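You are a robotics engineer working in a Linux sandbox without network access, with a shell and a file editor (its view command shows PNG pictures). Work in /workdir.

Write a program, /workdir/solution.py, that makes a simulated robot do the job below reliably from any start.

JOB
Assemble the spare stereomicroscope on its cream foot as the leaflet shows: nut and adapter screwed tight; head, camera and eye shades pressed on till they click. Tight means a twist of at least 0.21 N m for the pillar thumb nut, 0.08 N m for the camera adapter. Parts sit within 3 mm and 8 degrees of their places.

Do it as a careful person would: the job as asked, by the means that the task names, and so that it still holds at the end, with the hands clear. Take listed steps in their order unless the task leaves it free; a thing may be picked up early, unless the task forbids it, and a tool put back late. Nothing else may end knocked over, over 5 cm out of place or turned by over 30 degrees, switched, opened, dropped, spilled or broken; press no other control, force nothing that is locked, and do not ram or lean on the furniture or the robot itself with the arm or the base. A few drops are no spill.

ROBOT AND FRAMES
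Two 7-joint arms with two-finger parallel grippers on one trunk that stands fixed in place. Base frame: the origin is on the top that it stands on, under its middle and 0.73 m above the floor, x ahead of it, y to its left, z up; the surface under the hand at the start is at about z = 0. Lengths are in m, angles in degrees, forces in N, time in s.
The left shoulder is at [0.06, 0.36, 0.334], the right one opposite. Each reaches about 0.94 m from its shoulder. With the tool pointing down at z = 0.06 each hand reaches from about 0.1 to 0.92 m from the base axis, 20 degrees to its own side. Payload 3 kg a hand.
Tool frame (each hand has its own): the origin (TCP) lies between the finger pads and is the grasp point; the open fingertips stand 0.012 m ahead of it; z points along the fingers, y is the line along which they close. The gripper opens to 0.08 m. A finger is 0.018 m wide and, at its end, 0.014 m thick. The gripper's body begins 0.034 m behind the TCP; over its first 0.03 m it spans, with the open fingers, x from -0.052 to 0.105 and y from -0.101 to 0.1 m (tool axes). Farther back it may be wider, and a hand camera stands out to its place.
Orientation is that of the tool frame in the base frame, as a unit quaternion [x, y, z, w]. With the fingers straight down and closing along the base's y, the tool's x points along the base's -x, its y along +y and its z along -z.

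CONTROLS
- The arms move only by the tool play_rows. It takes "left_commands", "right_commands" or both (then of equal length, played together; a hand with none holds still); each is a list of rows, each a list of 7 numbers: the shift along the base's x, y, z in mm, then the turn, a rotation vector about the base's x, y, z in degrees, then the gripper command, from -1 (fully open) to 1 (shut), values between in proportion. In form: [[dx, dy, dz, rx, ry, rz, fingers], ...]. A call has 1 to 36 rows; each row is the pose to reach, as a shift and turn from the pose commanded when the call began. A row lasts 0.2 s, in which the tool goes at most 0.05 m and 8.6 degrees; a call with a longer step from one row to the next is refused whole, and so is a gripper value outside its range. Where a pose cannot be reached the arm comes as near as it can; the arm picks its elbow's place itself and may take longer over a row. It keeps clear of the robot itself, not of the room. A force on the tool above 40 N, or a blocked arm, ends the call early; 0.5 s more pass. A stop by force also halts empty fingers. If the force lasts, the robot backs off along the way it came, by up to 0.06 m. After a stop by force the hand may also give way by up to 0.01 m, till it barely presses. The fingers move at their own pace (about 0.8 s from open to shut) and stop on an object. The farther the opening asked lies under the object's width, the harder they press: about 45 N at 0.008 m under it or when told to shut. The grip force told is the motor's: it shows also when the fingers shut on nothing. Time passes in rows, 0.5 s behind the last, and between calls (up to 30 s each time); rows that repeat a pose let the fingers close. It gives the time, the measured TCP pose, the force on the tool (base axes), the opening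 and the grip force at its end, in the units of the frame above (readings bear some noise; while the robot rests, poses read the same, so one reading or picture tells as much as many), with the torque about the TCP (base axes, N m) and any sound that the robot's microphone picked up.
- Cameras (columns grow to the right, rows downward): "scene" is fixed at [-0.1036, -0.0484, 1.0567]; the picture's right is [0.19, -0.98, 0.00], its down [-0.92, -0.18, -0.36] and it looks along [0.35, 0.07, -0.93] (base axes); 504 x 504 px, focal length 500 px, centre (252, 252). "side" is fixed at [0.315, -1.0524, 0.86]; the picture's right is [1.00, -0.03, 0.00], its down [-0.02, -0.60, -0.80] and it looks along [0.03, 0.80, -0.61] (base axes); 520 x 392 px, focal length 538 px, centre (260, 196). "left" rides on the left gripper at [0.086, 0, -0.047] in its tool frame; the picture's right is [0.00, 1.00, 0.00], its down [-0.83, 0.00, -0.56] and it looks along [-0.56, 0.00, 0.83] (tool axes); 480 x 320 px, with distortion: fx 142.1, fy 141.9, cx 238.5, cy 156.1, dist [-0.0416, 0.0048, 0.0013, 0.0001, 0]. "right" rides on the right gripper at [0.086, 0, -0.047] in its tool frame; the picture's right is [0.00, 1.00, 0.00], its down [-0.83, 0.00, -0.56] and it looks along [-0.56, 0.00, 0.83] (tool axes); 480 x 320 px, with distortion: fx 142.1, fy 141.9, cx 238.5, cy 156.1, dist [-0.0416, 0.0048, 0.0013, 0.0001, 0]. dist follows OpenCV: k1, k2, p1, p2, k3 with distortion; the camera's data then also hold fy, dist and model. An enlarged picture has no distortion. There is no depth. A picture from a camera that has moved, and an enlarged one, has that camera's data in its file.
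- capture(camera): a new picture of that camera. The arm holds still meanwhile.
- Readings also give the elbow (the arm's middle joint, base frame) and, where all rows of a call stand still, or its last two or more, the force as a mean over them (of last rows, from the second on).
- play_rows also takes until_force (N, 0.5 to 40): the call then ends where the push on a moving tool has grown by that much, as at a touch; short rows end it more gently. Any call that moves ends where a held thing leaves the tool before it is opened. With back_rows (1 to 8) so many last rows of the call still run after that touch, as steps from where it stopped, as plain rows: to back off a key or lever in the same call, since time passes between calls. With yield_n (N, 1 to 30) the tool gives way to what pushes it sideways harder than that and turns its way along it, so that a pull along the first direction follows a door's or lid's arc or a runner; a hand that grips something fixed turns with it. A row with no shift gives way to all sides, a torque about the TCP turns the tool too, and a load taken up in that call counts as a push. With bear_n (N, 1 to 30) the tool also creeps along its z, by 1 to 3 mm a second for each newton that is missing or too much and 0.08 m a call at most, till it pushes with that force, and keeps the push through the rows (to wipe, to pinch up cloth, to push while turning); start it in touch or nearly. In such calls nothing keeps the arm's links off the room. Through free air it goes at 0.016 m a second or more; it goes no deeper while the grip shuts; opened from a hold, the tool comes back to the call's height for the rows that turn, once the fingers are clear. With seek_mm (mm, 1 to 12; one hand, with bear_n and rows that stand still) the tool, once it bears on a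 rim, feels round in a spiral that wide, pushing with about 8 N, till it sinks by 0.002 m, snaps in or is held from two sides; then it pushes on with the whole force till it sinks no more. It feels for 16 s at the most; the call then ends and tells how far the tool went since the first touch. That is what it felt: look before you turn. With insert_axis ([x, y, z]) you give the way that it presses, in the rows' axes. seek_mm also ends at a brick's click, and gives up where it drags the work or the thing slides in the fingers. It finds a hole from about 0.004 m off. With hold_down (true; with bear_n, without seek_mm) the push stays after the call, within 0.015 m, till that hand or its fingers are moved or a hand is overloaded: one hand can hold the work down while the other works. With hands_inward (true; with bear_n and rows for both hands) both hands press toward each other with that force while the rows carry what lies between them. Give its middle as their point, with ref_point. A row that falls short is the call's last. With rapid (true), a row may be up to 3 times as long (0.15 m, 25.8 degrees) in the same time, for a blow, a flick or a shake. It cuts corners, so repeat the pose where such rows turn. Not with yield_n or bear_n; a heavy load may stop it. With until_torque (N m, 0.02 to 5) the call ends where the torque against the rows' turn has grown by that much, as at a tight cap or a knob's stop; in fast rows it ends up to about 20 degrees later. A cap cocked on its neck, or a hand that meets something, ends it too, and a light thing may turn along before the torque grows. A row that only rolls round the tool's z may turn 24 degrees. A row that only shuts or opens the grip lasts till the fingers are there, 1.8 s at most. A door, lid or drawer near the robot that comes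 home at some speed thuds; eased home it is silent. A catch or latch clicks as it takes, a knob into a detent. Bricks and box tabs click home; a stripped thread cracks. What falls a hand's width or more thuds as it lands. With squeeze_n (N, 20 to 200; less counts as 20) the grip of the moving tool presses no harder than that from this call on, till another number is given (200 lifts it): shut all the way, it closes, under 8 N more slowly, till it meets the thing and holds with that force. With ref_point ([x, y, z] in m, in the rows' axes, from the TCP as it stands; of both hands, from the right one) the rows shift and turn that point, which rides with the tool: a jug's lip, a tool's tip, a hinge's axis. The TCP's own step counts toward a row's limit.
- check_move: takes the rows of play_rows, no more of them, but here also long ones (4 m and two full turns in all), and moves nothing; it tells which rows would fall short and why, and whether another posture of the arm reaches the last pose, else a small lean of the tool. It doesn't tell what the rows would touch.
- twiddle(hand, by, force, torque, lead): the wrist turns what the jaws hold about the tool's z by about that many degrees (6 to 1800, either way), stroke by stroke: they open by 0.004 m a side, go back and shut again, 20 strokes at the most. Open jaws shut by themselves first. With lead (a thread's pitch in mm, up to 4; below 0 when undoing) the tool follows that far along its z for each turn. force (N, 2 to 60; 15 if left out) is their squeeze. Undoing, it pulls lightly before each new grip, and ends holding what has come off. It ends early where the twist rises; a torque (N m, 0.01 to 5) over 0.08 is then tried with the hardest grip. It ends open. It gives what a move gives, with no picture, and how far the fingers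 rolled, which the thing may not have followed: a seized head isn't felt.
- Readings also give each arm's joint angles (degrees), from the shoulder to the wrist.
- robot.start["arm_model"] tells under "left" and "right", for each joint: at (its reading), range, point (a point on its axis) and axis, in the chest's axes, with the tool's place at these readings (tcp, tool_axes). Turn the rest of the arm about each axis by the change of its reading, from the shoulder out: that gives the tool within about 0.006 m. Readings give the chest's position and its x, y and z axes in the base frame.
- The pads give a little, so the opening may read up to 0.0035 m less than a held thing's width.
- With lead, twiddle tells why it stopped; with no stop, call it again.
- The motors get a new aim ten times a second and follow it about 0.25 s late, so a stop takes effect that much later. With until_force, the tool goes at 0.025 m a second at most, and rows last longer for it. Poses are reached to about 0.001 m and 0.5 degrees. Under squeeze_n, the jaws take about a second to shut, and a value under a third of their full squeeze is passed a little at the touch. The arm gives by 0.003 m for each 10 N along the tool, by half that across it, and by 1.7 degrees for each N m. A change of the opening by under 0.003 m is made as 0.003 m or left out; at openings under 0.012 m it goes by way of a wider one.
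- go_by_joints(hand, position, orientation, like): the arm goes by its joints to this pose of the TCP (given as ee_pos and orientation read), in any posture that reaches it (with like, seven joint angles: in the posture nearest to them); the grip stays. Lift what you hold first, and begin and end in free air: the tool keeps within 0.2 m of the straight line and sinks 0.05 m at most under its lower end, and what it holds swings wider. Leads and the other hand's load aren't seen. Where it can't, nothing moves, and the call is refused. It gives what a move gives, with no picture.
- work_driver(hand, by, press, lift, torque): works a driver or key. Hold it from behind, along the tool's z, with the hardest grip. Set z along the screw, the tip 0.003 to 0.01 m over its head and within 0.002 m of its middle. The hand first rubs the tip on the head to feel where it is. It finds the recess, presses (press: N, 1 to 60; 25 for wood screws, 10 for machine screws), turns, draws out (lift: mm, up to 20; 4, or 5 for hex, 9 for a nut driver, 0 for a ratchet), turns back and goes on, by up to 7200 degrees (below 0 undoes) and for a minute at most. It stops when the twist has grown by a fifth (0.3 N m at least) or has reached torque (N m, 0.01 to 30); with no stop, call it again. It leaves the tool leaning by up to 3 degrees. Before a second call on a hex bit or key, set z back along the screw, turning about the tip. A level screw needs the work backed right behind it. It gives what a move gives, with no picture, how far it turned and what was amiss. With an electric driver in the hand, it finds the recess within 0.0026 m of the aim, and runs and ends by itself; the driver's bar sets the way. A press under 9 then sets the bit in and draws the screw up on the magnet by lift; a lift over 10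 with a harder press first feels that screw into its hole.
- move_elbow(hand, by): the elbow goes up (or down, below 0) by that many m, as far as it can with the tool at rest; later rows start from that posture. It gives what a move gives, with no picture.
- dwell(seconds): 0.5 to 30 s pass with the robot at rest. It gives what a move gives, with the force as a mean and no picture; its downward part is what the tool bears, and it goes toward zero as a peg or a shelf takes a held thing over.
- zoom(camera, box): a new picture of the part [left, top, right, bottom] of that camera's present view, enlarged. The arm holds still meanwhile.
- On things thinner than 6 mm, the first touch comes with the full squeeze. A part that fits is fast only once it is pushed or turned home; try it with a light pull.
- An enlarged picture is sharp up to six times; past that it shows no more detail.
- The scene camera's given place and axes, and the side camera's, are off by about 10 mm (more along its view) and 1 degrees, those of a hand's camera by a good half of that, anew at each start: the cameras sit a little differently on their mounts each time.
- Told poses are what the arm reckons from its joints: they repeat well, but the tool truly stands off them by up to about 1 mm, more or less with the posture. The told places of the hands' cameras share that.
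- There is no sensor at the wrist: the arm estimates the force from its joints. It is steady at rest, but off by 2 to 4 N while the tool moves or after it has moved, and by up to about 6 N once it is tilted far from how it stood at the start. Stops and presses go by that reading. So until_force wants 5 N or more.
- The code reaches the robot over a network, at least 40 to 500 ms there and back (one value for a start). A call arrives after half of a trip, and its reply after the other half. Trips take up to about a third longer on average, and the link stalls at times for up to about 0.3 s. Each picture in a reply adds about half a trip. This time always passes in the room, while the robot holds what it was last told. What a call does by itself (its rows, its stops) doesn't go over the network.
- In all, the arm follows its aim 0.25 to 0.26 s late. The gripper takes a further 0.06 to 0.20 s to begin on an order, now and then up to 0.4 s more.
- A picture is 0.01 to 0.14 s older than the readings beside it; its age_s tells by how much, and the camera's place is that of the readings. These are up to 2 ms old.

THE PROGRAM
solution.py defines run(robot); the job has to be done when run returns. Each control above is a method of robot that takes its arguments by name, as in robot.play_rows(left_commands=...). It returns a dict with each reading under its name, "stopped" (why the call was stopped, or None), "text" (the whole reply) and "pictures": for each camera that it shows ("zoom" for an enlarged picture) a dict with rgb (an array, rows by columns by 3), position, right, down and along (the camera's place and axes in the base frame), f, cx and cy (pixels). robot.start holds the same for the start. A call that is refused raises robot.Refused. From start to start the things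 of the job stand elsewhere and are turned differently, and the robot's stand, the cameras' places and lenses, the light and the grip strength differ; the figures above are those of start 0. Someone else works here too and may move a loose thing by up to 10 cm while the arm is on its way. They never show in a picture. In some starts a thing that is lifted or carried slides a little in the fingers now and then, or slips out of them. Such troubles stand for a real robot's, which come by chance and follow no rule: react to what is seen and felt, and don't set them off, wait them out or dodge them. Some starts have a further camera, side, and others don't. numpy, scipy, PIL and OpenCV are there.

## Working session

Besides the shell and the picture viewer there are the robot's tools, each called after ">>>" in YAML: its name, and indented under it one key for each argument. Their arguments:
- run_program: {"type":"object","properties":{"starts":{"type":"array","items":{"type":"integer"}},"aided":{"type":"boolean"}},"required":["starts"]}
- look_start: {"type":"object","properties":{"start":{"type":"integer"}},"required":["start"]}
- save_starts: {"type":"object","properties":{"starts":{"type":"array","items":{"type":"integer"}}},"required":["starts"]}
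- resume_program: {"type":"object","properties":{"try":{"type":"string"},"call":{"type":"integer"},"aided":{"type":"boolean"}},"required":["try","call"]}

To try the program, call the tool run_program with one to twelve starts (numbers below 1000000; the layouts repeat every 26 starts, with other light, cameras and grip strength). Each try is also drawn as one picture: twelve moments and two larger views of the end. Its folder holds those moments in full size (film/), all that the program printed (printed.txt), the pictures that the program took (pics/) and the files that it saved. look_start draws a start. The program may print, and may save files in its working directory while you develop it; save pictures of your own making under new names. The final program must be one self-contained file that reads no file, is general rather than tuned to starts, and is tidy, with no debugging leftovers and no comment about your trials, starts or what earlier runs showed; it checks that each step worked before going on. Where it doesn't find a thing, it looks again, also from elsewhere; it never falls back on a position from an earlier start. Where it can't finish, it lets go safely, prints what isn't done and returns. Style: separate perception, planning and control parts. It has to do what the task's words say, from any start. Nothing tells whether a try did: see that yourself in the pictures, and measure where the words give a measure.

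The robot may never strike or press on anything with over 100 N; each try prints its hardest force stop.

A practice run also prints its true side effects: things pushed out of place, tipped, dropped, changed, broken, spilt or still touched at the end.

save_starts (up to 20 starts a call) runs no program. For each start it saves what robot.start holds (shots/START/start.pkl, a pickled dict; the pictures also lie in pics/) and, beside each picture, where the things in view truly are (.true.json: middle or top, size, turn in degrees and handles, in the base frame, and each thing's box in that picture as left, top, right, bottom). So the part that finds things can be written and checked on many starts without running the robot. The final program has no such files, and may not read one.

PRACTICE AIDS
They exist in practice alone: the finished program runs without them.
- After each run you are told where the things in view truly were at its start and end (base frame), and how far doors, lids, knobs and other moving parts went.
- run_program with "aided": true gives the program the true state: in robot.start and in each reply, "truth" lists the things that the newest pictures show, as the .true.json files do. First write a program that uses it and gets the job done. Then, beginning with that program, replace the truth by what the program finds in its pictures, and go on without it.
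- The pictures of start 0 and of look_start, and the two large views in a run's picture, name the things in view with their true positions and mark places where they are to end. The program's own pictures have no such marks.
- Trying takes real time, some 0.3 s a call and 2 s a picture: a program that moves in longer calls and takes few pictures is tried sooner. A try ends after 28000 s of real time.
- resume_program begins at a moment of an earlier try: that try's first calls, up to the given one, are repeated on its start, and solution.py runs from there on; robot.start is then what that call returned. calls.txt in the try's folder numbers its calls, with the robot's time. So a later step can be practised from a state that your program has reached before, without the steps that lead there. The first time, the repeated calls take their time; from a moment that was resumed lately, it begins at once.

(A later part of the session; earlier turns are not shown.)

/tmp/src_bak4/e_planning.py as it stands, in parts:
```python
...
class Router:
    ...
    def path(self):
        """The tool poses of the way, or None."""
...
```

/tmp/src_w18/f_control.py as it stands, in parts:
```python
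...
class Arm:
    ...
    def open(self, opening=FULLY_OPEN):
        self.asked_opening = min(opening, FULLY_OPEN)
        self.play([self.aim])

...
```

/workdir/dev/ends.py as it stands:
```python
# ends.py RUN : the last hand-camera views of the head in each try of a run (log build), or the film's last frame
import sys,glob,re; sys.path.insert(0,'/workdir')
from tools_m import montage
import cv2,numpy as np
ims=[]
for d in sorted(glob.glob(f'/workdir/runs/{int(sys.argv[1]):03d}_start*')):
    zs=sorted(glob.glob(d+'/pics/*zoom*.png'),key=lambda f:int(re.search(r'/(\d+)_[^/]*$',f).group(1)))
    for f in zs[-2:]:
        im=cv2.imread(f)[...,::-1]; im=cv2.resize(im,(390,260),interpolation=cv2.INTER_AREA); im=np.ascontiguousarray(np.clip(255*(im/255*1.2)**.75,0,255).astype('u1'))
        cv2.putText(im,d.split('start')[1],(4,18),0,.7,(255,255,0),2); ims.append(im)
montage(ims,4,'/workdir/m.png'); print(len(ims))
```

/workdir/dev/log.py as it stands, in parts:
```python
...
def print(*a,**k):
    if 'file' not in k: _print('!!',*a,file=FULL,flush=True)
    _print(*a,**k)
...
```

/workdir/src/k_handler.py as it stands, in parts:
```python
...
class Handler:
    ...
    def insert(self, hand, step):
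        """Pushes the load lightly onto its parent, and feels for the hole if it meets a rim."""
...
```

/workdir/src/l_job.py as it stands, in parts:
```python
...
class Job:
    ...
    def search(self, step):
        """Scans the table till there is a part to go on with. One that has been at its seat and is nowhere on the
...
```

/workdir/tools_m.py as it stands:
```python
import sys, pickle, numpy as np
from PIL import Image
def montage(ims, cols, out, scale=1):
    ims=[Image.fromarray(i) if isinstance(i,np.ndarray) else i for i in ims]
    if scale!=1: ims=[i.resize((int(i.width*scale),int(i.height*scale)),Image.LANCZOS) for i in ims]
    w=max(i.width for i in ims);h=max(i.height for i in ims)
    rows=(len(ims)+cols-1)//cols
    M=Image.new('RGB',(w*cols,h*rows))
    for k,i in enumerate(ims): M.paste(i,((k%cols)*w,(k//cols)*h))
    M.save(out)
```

```bash
cd /workdir && python3 dev/ends.py 089; ls runs/089_start73/pics | grep -c png; awk '{print $1,$2,$4}' runs/089_start73/calls.txt | grep -n twiddle | tail -1
```

```text
8
415
768:768 1887.5 twiddle
```

View /workdir/m.png

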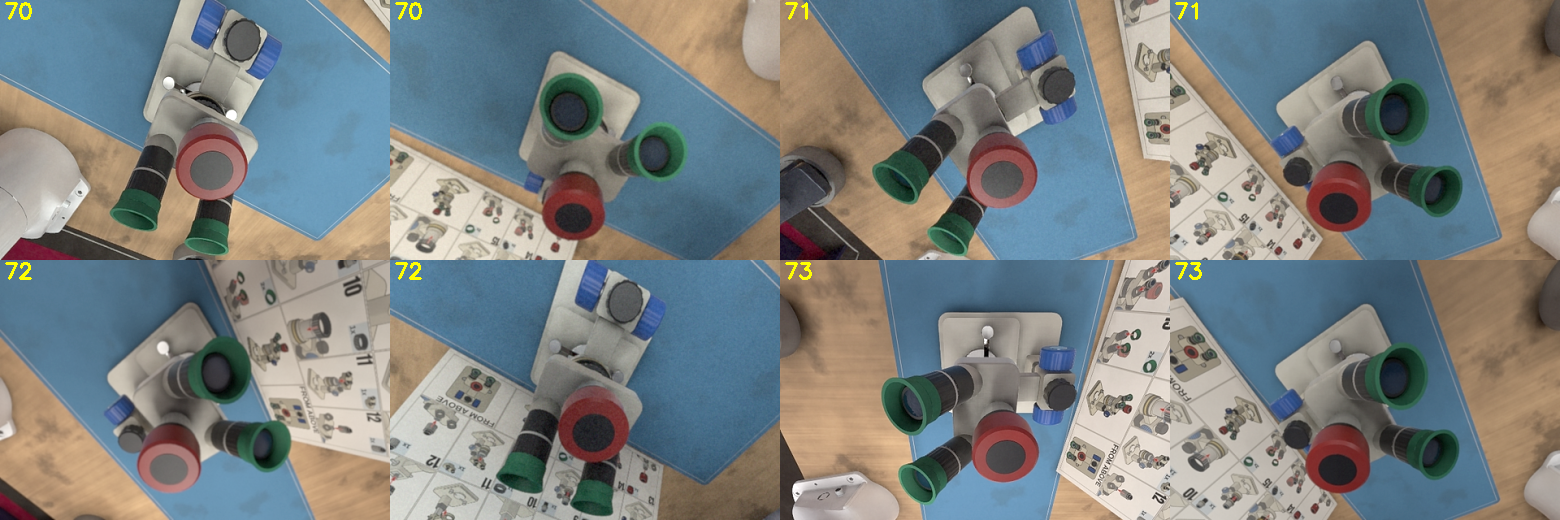

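```bash
cd /workdir && python3 - <<'EOF'
import sys,glob,re,cv2,numpy as np; sys.path.insert(0,'/workdir')
from tools_m import montage
d='runs/089_start73'; calls=[l.split()[3] for l in open(d+'/calls.txt')]
zs=sorted(glob.glob(d+'/pics/*zoom*.png'),key=lambda f:int(re.search(r'/(\d+)_[^/]*$',f).group(1)))
idx=[i for i,c in enumerate(calls) if c=='zoom']; ims=[]
for k,i in enumerate(idx):
    run=1; a=i
    while calls[a-1]=='zoom': a-=1
    b=i
    while b+1<len(calls) and calls[b+1]=='zoom': b+=1
    if i>850 and b-a==1 and i==b:
        im=cv2.resize(cv2.imread(zs[k])[...,::-1],(255,170),interpolation=cv2.INTER_AREA); im=np.ascontiguousarray(np.clip(255*(im/255*1.2)**.75,0,255).astype('u1'))
        cv2.putText(im,str(i+1),(4,16),0,.55,(255,255,0),2); ims.append(im)
print(len(ims)); montage(ims[:36],6,'/workdir/m.png')
EOF
```

```text
24
```

View /workdir/m.png

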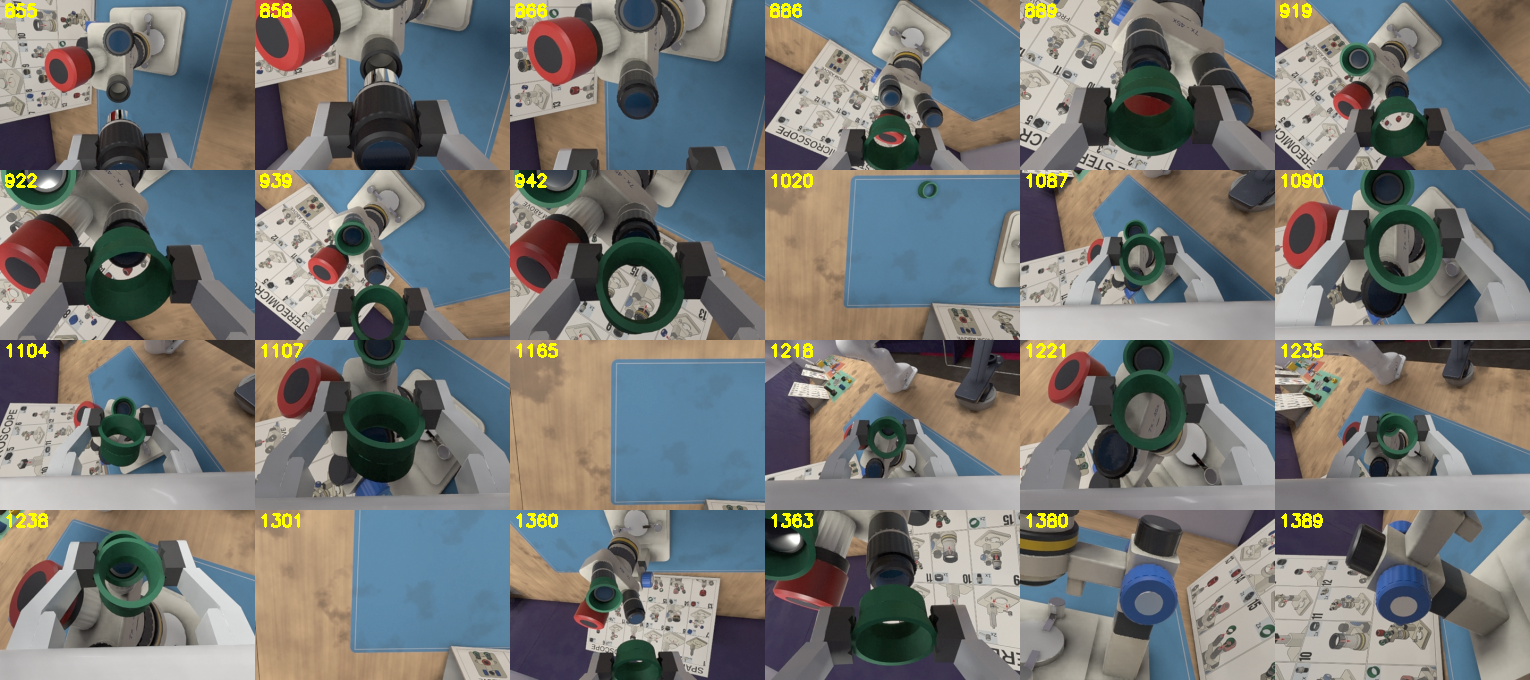

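>>> run_program:
  starts: [74,75,76,77]

```text
start 74: the program ran to its end; ended at 1650 s after 855 calls; force stops 0; side effects: none; picture: runs/090_start74/film.png
truly, at the start (base frame, m): microscope foot middle [0.36, -0.049, 0.076], turned -90.0 degrees; stage disc middle [0.314, 0.099, 0.005], turned 108.0 degrees; stage clip middle [0.19, 0.108, 0.009], turned -55.0 degrees; stage clip middle [0.244, 0.089, 0.009], turned -65.0 degrees; stop collar middle [0.235, 0.224, 0.012], turned -138.0 degrees; focus arm middle [0.463, 0.279, 0.024], turned -146.0 degrees; blue focus wheel middle [0.255, 0.287, 0.01], turned 92.0 degrees; blue focus wheel middle [0.069, 0.151, 0.01], turned -90.0 degrees; yellow-banded light ring middle [0.144, -0.128, 0.018], turned 127.0 degrees; zoom objective middle [0.355, -0.507, 0.044], turned -82.0 degrees; ribbed zoom ring middle [0.246, -0.463, 0.01], turned 143.0 degrees; eyepiece middle [0.4, 0.121, 0.025], turned -118.0 degrees; eyepiece middle [0.393, -0.24, 0.025], turned -32.0 degrees; pillar thumb nut middle [0.335, 0.23, 0.01], turned 166.0 degrees; binocular head middle [0.284, -0.229, 0.035], turned -58.0 degrees; camera adapter middle [0.563, -0.454, 0.015], turned 7.0 degrees
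truly, at the end (base frame, m): microscope foot middle [0.36, -0.049, 0.076], turned -90.0 degrees; stage disc middle [0.333, -0.049, 0.021], turned 108.0 degrees; stage clip middle [0.341, -0.012, 0.029], turned -90.0 degrees; stage clip middle [0.341, -0.085, 0.029], turned 90.0 degrees; stop collar middle [0.417, -0.049, 0.078], turned 90.0 degrees; focus arm middle [0.369, -0.049, 0.114], turned -90.0 degrees; blue focus wheel middle [0.417, -0.081, 0.116], turned 180.0 degrees; blue focus wheel middle [0.417, -0.017, 0.116], turned 180.0 degrees; yellow-banded light ring middle [0.332, -0.048, 0.12], turned -179.0 degrees; zoom objective middle [0.332, -0.049, 0.138], turned 159.0 degrees; ribbed zoom ring middle [0.332, -0.049, 0.158], turned 174.0 degrees; eyepiece middle [0.298, -0.079, 0.236], turned 119.0 degrees; eyepiece middle [0.299, -0.019, 0.236], turned 63.0 degrees; pillar thumb nut middle [0.417, -0.049, 0.147], turned 41.0 degrees; binocular head middle [0.325, -0.049, 0.203], turned -90.0 degrees; camera adapter middle [0.345, -0.049, 0.229], turned 165.0 degrees
eye shade: the eye shade is not where it was
The microscope is assembled.

start 75: the program ran to its end; ended at 1477 s after 748 calls; force stops 0; side effects: none; picture: runs/090_start75/film.png
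truly, at the start (base frame, m): microscope foot middle [0.327, -0.013, 0.076], turned -88.0 degrees; stage disc middle [0.102, 0.063, 0.005], turned -78.0 degrees; stage clip middle [0.437, 0.196, 0.009], turned 80.0 degrees; stage clip middle [0.251, 0.278, 0.009], turned 67.0 degrees; stop collar middle [0.327, 0.285, 0.012], turned 162.0 degrees; focus arm middle [0.317, 0.167, 0.024], turned -2.0 degrees; blue focus wheel middle [0.187, 0.142, 0.01], turned -33.0 degrees; blue focus wheel middle [0.277, 0.415, 0.01], turned -87.0 degrees; yellow-banded light ring middle [0.138, -0.047, 0.018], turned -103.0 degrees; zoom objective middle [0.33, -0.2, 0.044], turned -145.0 degrees; ribbed zoom ring middle [0.319, -0.338, 0.01], turned -154.0 degrees; eyepiece middle [0.21, -0.352, 0.025], turned 98.0 degrees; eyepiece middle [0.446, -0.095, 0.025], turned -179.0 degrees; pillar thumb nut middle [0.476, 0.397, 0.01], turned 142.0 degrees; binocular head middle [0.448, -0.312, 0.035], turned -66.0 degrees; camera adapter middle [0.419, -0.215, 0.015], turned -89.0 degrees
truly, at the end (base frame, m): microscope foot middle [0.327, -0.013, 0.076], turned -88.0 degrees; stage disc middle [0.3, -0.014, 0.021], turned 59.0 degrees; stage clip middle [0.31, -0.05, 0.029], turned 92.0 degrees; stop collar middle [0.384, -0.01, 0.078], turned 93.0 degrees; focus arm middle [0.336, -0.012, 0.114], turned -87.0 degrees; blue focus wheel middle [0.383, 0.022, 0.116], turned 3.0 degrees; blue focus wheel middle [0.386, -0.043, 0.116], turned 3.0 degrees; yellow-banded light ring middle [0.301, -0.014, 0.12], turned 36.0 degrees; zoom objective middle [0.301, -0.014, 0.138], turned 128.0 degrees; ribbed zoom ring middle [0.301, -0.014, 0.158], turned 150.0 degrees; eyepiece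 middle [0.266, 0.014, 0.236], turned 175.0 degrees; eyepiece middle [0.27, -0.046, 0.236], turned 92.0 degrees; pillar thumb nut middle [0.384, -0.01, 0.147], turned -17.0 degrees; binocular head middle [0.295, -0.014, 0.203], turned -87.0 degrees; camera adapter middle [0.314, -0.013, 0.229], turned 170.0 degrees; red camera module middle [0.314, -0.013, 0.258], turned 76.0 degrees
The microscope is assembled.

start 76: the program ran to its end; ended at 4064 s after 1980 calls; force stops 1, the hardest at 40 N; side effects: none; picture: runs/090_start76/film.png
truly, at the start (base frame, m): microscope foot middle [0.337, 0.09, 0.076], turned -93.0 degrees; stage disc middle [0.234, 0.226, 0.005], turned -63.0 degrees; stage clip middle [0.198, 0.363, 0.009], turned 106.0 degrees; stage clip middle [0.517, 0.536, 0.009], turned 134.0 degrees; stop collar middle [0.129, 0.21, 0.012], turned -73.0 degrees; focus arm middle [0.329, 0.334, 0.024], turned -84.0 degrees; blue focus wheel middle [0.457, 0.43, 0.01], turned 86.0 degrees; blue focus wheel middle [0.314, 0.418, 0.01], turned 156.0 degrees; yellow-banded light ring middle [0.144, 0.001, 0.018], turned 40.0 degrees; zoom objective middle [0.308, -0.356, 0.044], turned 145.0 degrees; ribbed zoom ring middle [0.249, -0.106, 0.01], turned 116.0 degrees; eyepiece middle [0.381, -0.239, 0.025], turned 50.0 degrees; eyepiece middle [0.173, 0.116, 0.025], turned -88.0 degrees; pillar thumb nut middle [0.36, 0.233, 0.01], turned -136.0 degrees; binocular head middle [0.363, -0.063, 0.035], turned -157.0 degrees; camera adapter middle [0.156, -0.106, 0.015], turned -161.0 degrees
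truly, at the end (base frame, m): microscope foot middle [0.337, 0.09, 0.076], turned -93.0 degrees; stage disc middle [0.311, 0.092, 0.021], turned -125.0 degrees; stage clip middle [0.306, 0.051, 0.029], turned 133.0 degrees; stage clip middle [0.685, 0.395, 0.007], turned -116.0 degrees; stop collar middle [0.129, 0.21, 0.012], turned -73.0 degrees; focus arm middle [0.42, 0.32, 0.024], turned 15.0 degrees; blue focus wheel middle [0.457, 0.43, 0.01], turned 86.0 degrees; blue focus wheel middle [0.314, 0.418, 0.01], turned 156.0 degrees; yellow-banded light ring middle [0.144, 0.001, 0.018], turned 40.0 degrees; zoom objective middle [0.308, -0.356, 0.044], turned 145.0 degrees; ribbed zoom ring middle [0.249, -0.106, 0.01], turned 116.0 degrees; eyepiece middle [0.381, -0.239, 0.025], turned 50.0 degrees; eyepiece middle [0.173, 0.116, 0.025], turned -88.0 degrees; pillar thumb nut middle [0.36, 0.233, 0.01], turned -136.0 degrees; binocular head middle [0.363, -0.063, 0.035], turned -157.0 degrees; camera adapter middle [0.156, -0.106, 0.015], turned -161.0 degrees
stage clip: the left arm was held up: stopped in row 13 (left hand): the held thing left the tool; the commanded pose is now the measured one
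stage clip: the stage clip is not where it was
stage clip: no hand can take the stage clip where it lies
stage clip: the fingers closed to 0 mm, which does not fit the stage clip
stage clip: the stage clip is not to be seen anywhere
stage clip: the fingers closed to 0 mm, which does not fit the stage clip
stage clip: the left hand has no room for this grip on the stage clip
stage clip: the fingers closed to 0 mm, which does not fit the stage clip
stage clip: the fingers closed to 0 mm, which does not fit the stage clip
stage clip: the fingers closed to 0 mm, which does not fit the stage clip
stage clip: the fingers closed to 0 mm, which does not fit the stage clip
stage clip: the left hand has no room for this grip on the stage clip
stage clip: the fingers closed to 0 mm, which does not fit the stage clip
stage clip: the fingers closed to 0 mm, which does not fit the stage clip
stage clip: the fingers closed to 0 mm, which does not fit the stage clip
stage clip: the stage clip is not where it was
stage clip: the stage clip is not where it was
stage clip: the stage clip is not to be seen anywhere
Stopped: the stage clip could not be fitted. Not fitted: stage clip, stop collar, focus arm, pillar thumb nut, focus wheel, focus wheel, light ring, zoom objective, zoom ring, binocular head, camera adapter, camera, eyepiece, eyepiece, eye shade, eye shade.

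start 77: the program ran to its end; ended at 2165 s after 1057 calls; force stops 0; side effects: none; picture: runs/090_start77/film.png
truly, at the start (base frame, m): microscope foot middle [0.34, 0.14, 0.076], turned -90.0 degrees; stage disc middle [0.155, 0.206, 0.005], turned -82.0 degrees; stage clip middle [0.333, 0.484, 0.009], turned 112.0 degrees; stage clip middle [0.241, 0.26, 0.009], turned -127.0 degrees; stop collar middle [0.315, 0.283, 0.012], turned 96.0 degrees; focus arm middle [0.378, 0.401, 0.024], turned -94.0 degrees; blue focus wheel middle [0.397, 0.273, 0.01], turned 105.0 degrees; blue focus wheel middle [0.184, 0.421, 0.01], turned -121.0 degrees; yellow-banded light ring middle [0.179, -0.094, 0.018], turned 169.0 degrees; zoom objective middle [0.484, -0.297, 0.044], turned 37.0 degrees; ribbed zoom ring middle [0.098, -0.185, 0.01], turned 132.0 degrees; eyepiece middle [0.302, -0.051, 0.025], turned 136.0 degrees; eyepiece middle [0.396, -0.027, 0.025], turned 83.0 degrees; pillar thumb nut middle [0.323, 0.553, 0.01], turned 1.0 degrees; binocular head middle [0.362, -0.142, 0.035], turned 38.0 degrees; camera adapter middle [0.307, 0.02, 0.015], turned -85.0 degrees
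truly, at the end (base frame, m): microscope foot middle [0.34, 0.14, 0.076], turned -90.0 degrees; stage disc middle [0.313, 0.14, 0.021], turned -141.0 degrees; stage clip middle [0.321, 0.176, 0.029], turned -91.0 degrees; stage clip middle [0.321, 0.104, 0.029], turned 90.0 degrees; stop collar middle [0.397, 0.14, 0.078], turned 90.0 degrees; focus arm middle [0.349, 0.14, 0.114], turned -90.0 degrees; blue focus wheel middle [0.397, 0.108, 0.116], turned -180.0 degrees; blue focus wheel middle [0.397, 0.172, 0.116], turned -180.0 degrees; yellow-banded light ring middle [0.313, 0.14, 0.12], turned 122.0 degrees; zoom objective middle [0.312, 0.14, 0.138], turned 11.0 degrees; ribbed zoom ring middle [0.313, 0.14, 0.158], turned 88.0 degrees; eyepiece middle [0.279, 0.17, 0.236], turned 131.0 degrees; eyepiece middle [0.279, 0.11, 0.236], turned 43.0 degrees; pillar thumb nut middle [0.397, 0.14, 0.147], turned 112.0 degrees; binocular head middle [0.306, 0.14, 0.203], turned -90.0 degrees; camera adapter middle [0.325, 0.14, 0.229], turned -137.0 degrees
pillar thumb nut: the pillar thumb nut is not where it was
pillar thumb nut: the pillar thumb nut is not where it was
pillar thumb nut: the left arm was held up: stopped in row 10 (left hand): the held thing left the tool; the commanded pose is now the measured one
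The microscope is assembled.
```

```bash
cd /workdir && cmp solution.py /tmp/final_v6.py && cmp solution.py runs/090_start76/solution.py && echo same && python3 dev/ends.py 090
```

```text
same
8
```

View /workdir/m.png

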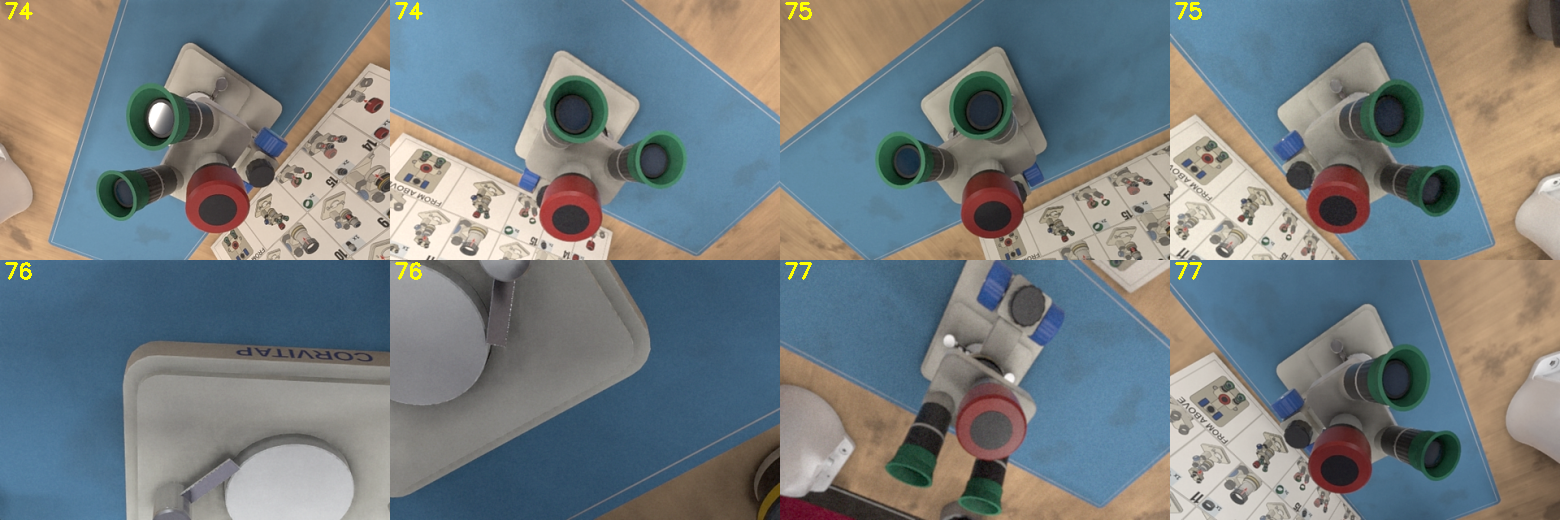

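View /workdir/runs/090_start76/film.png

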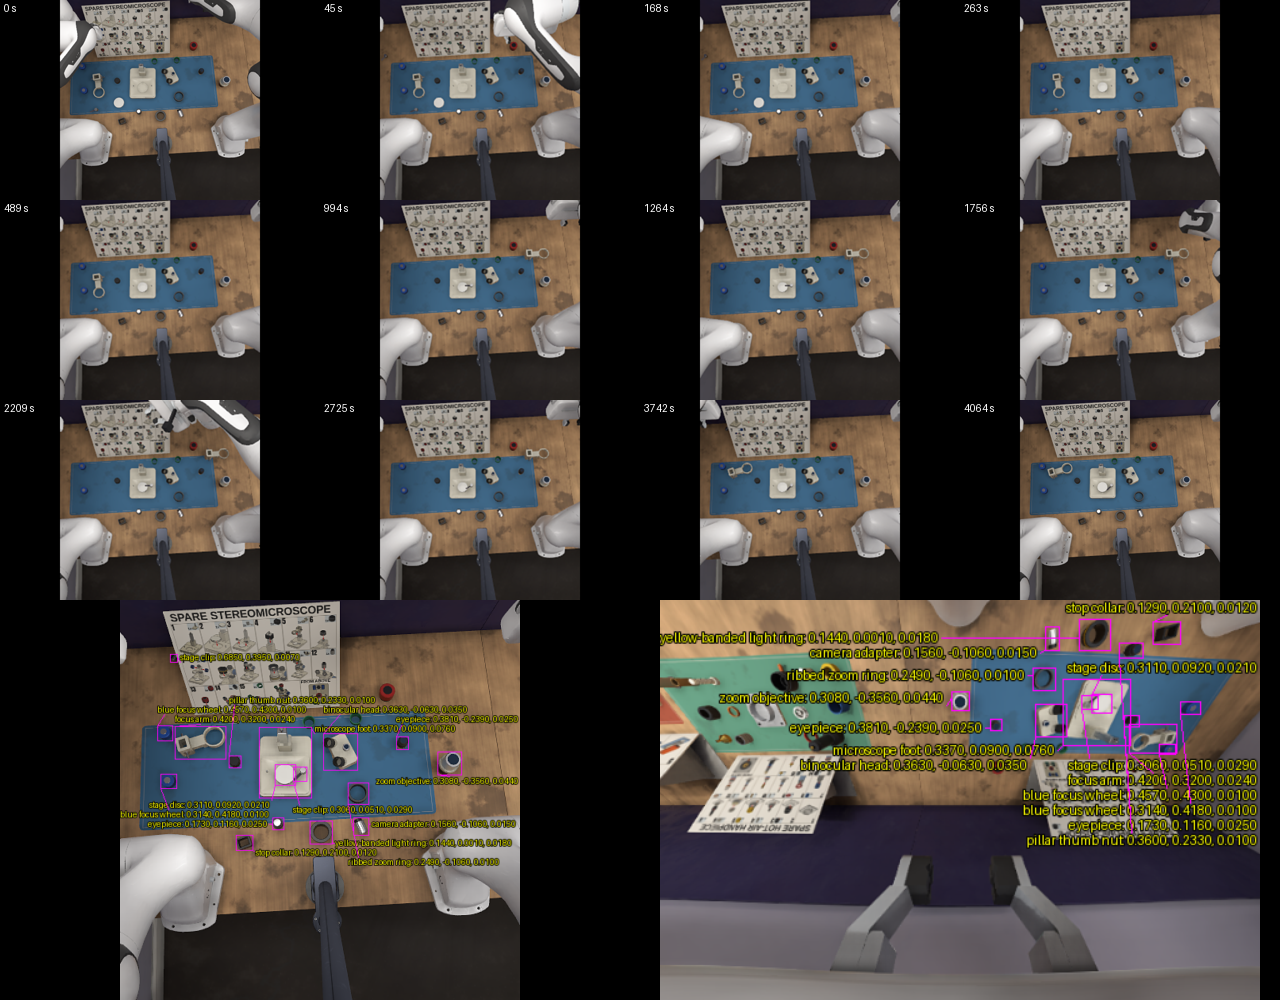

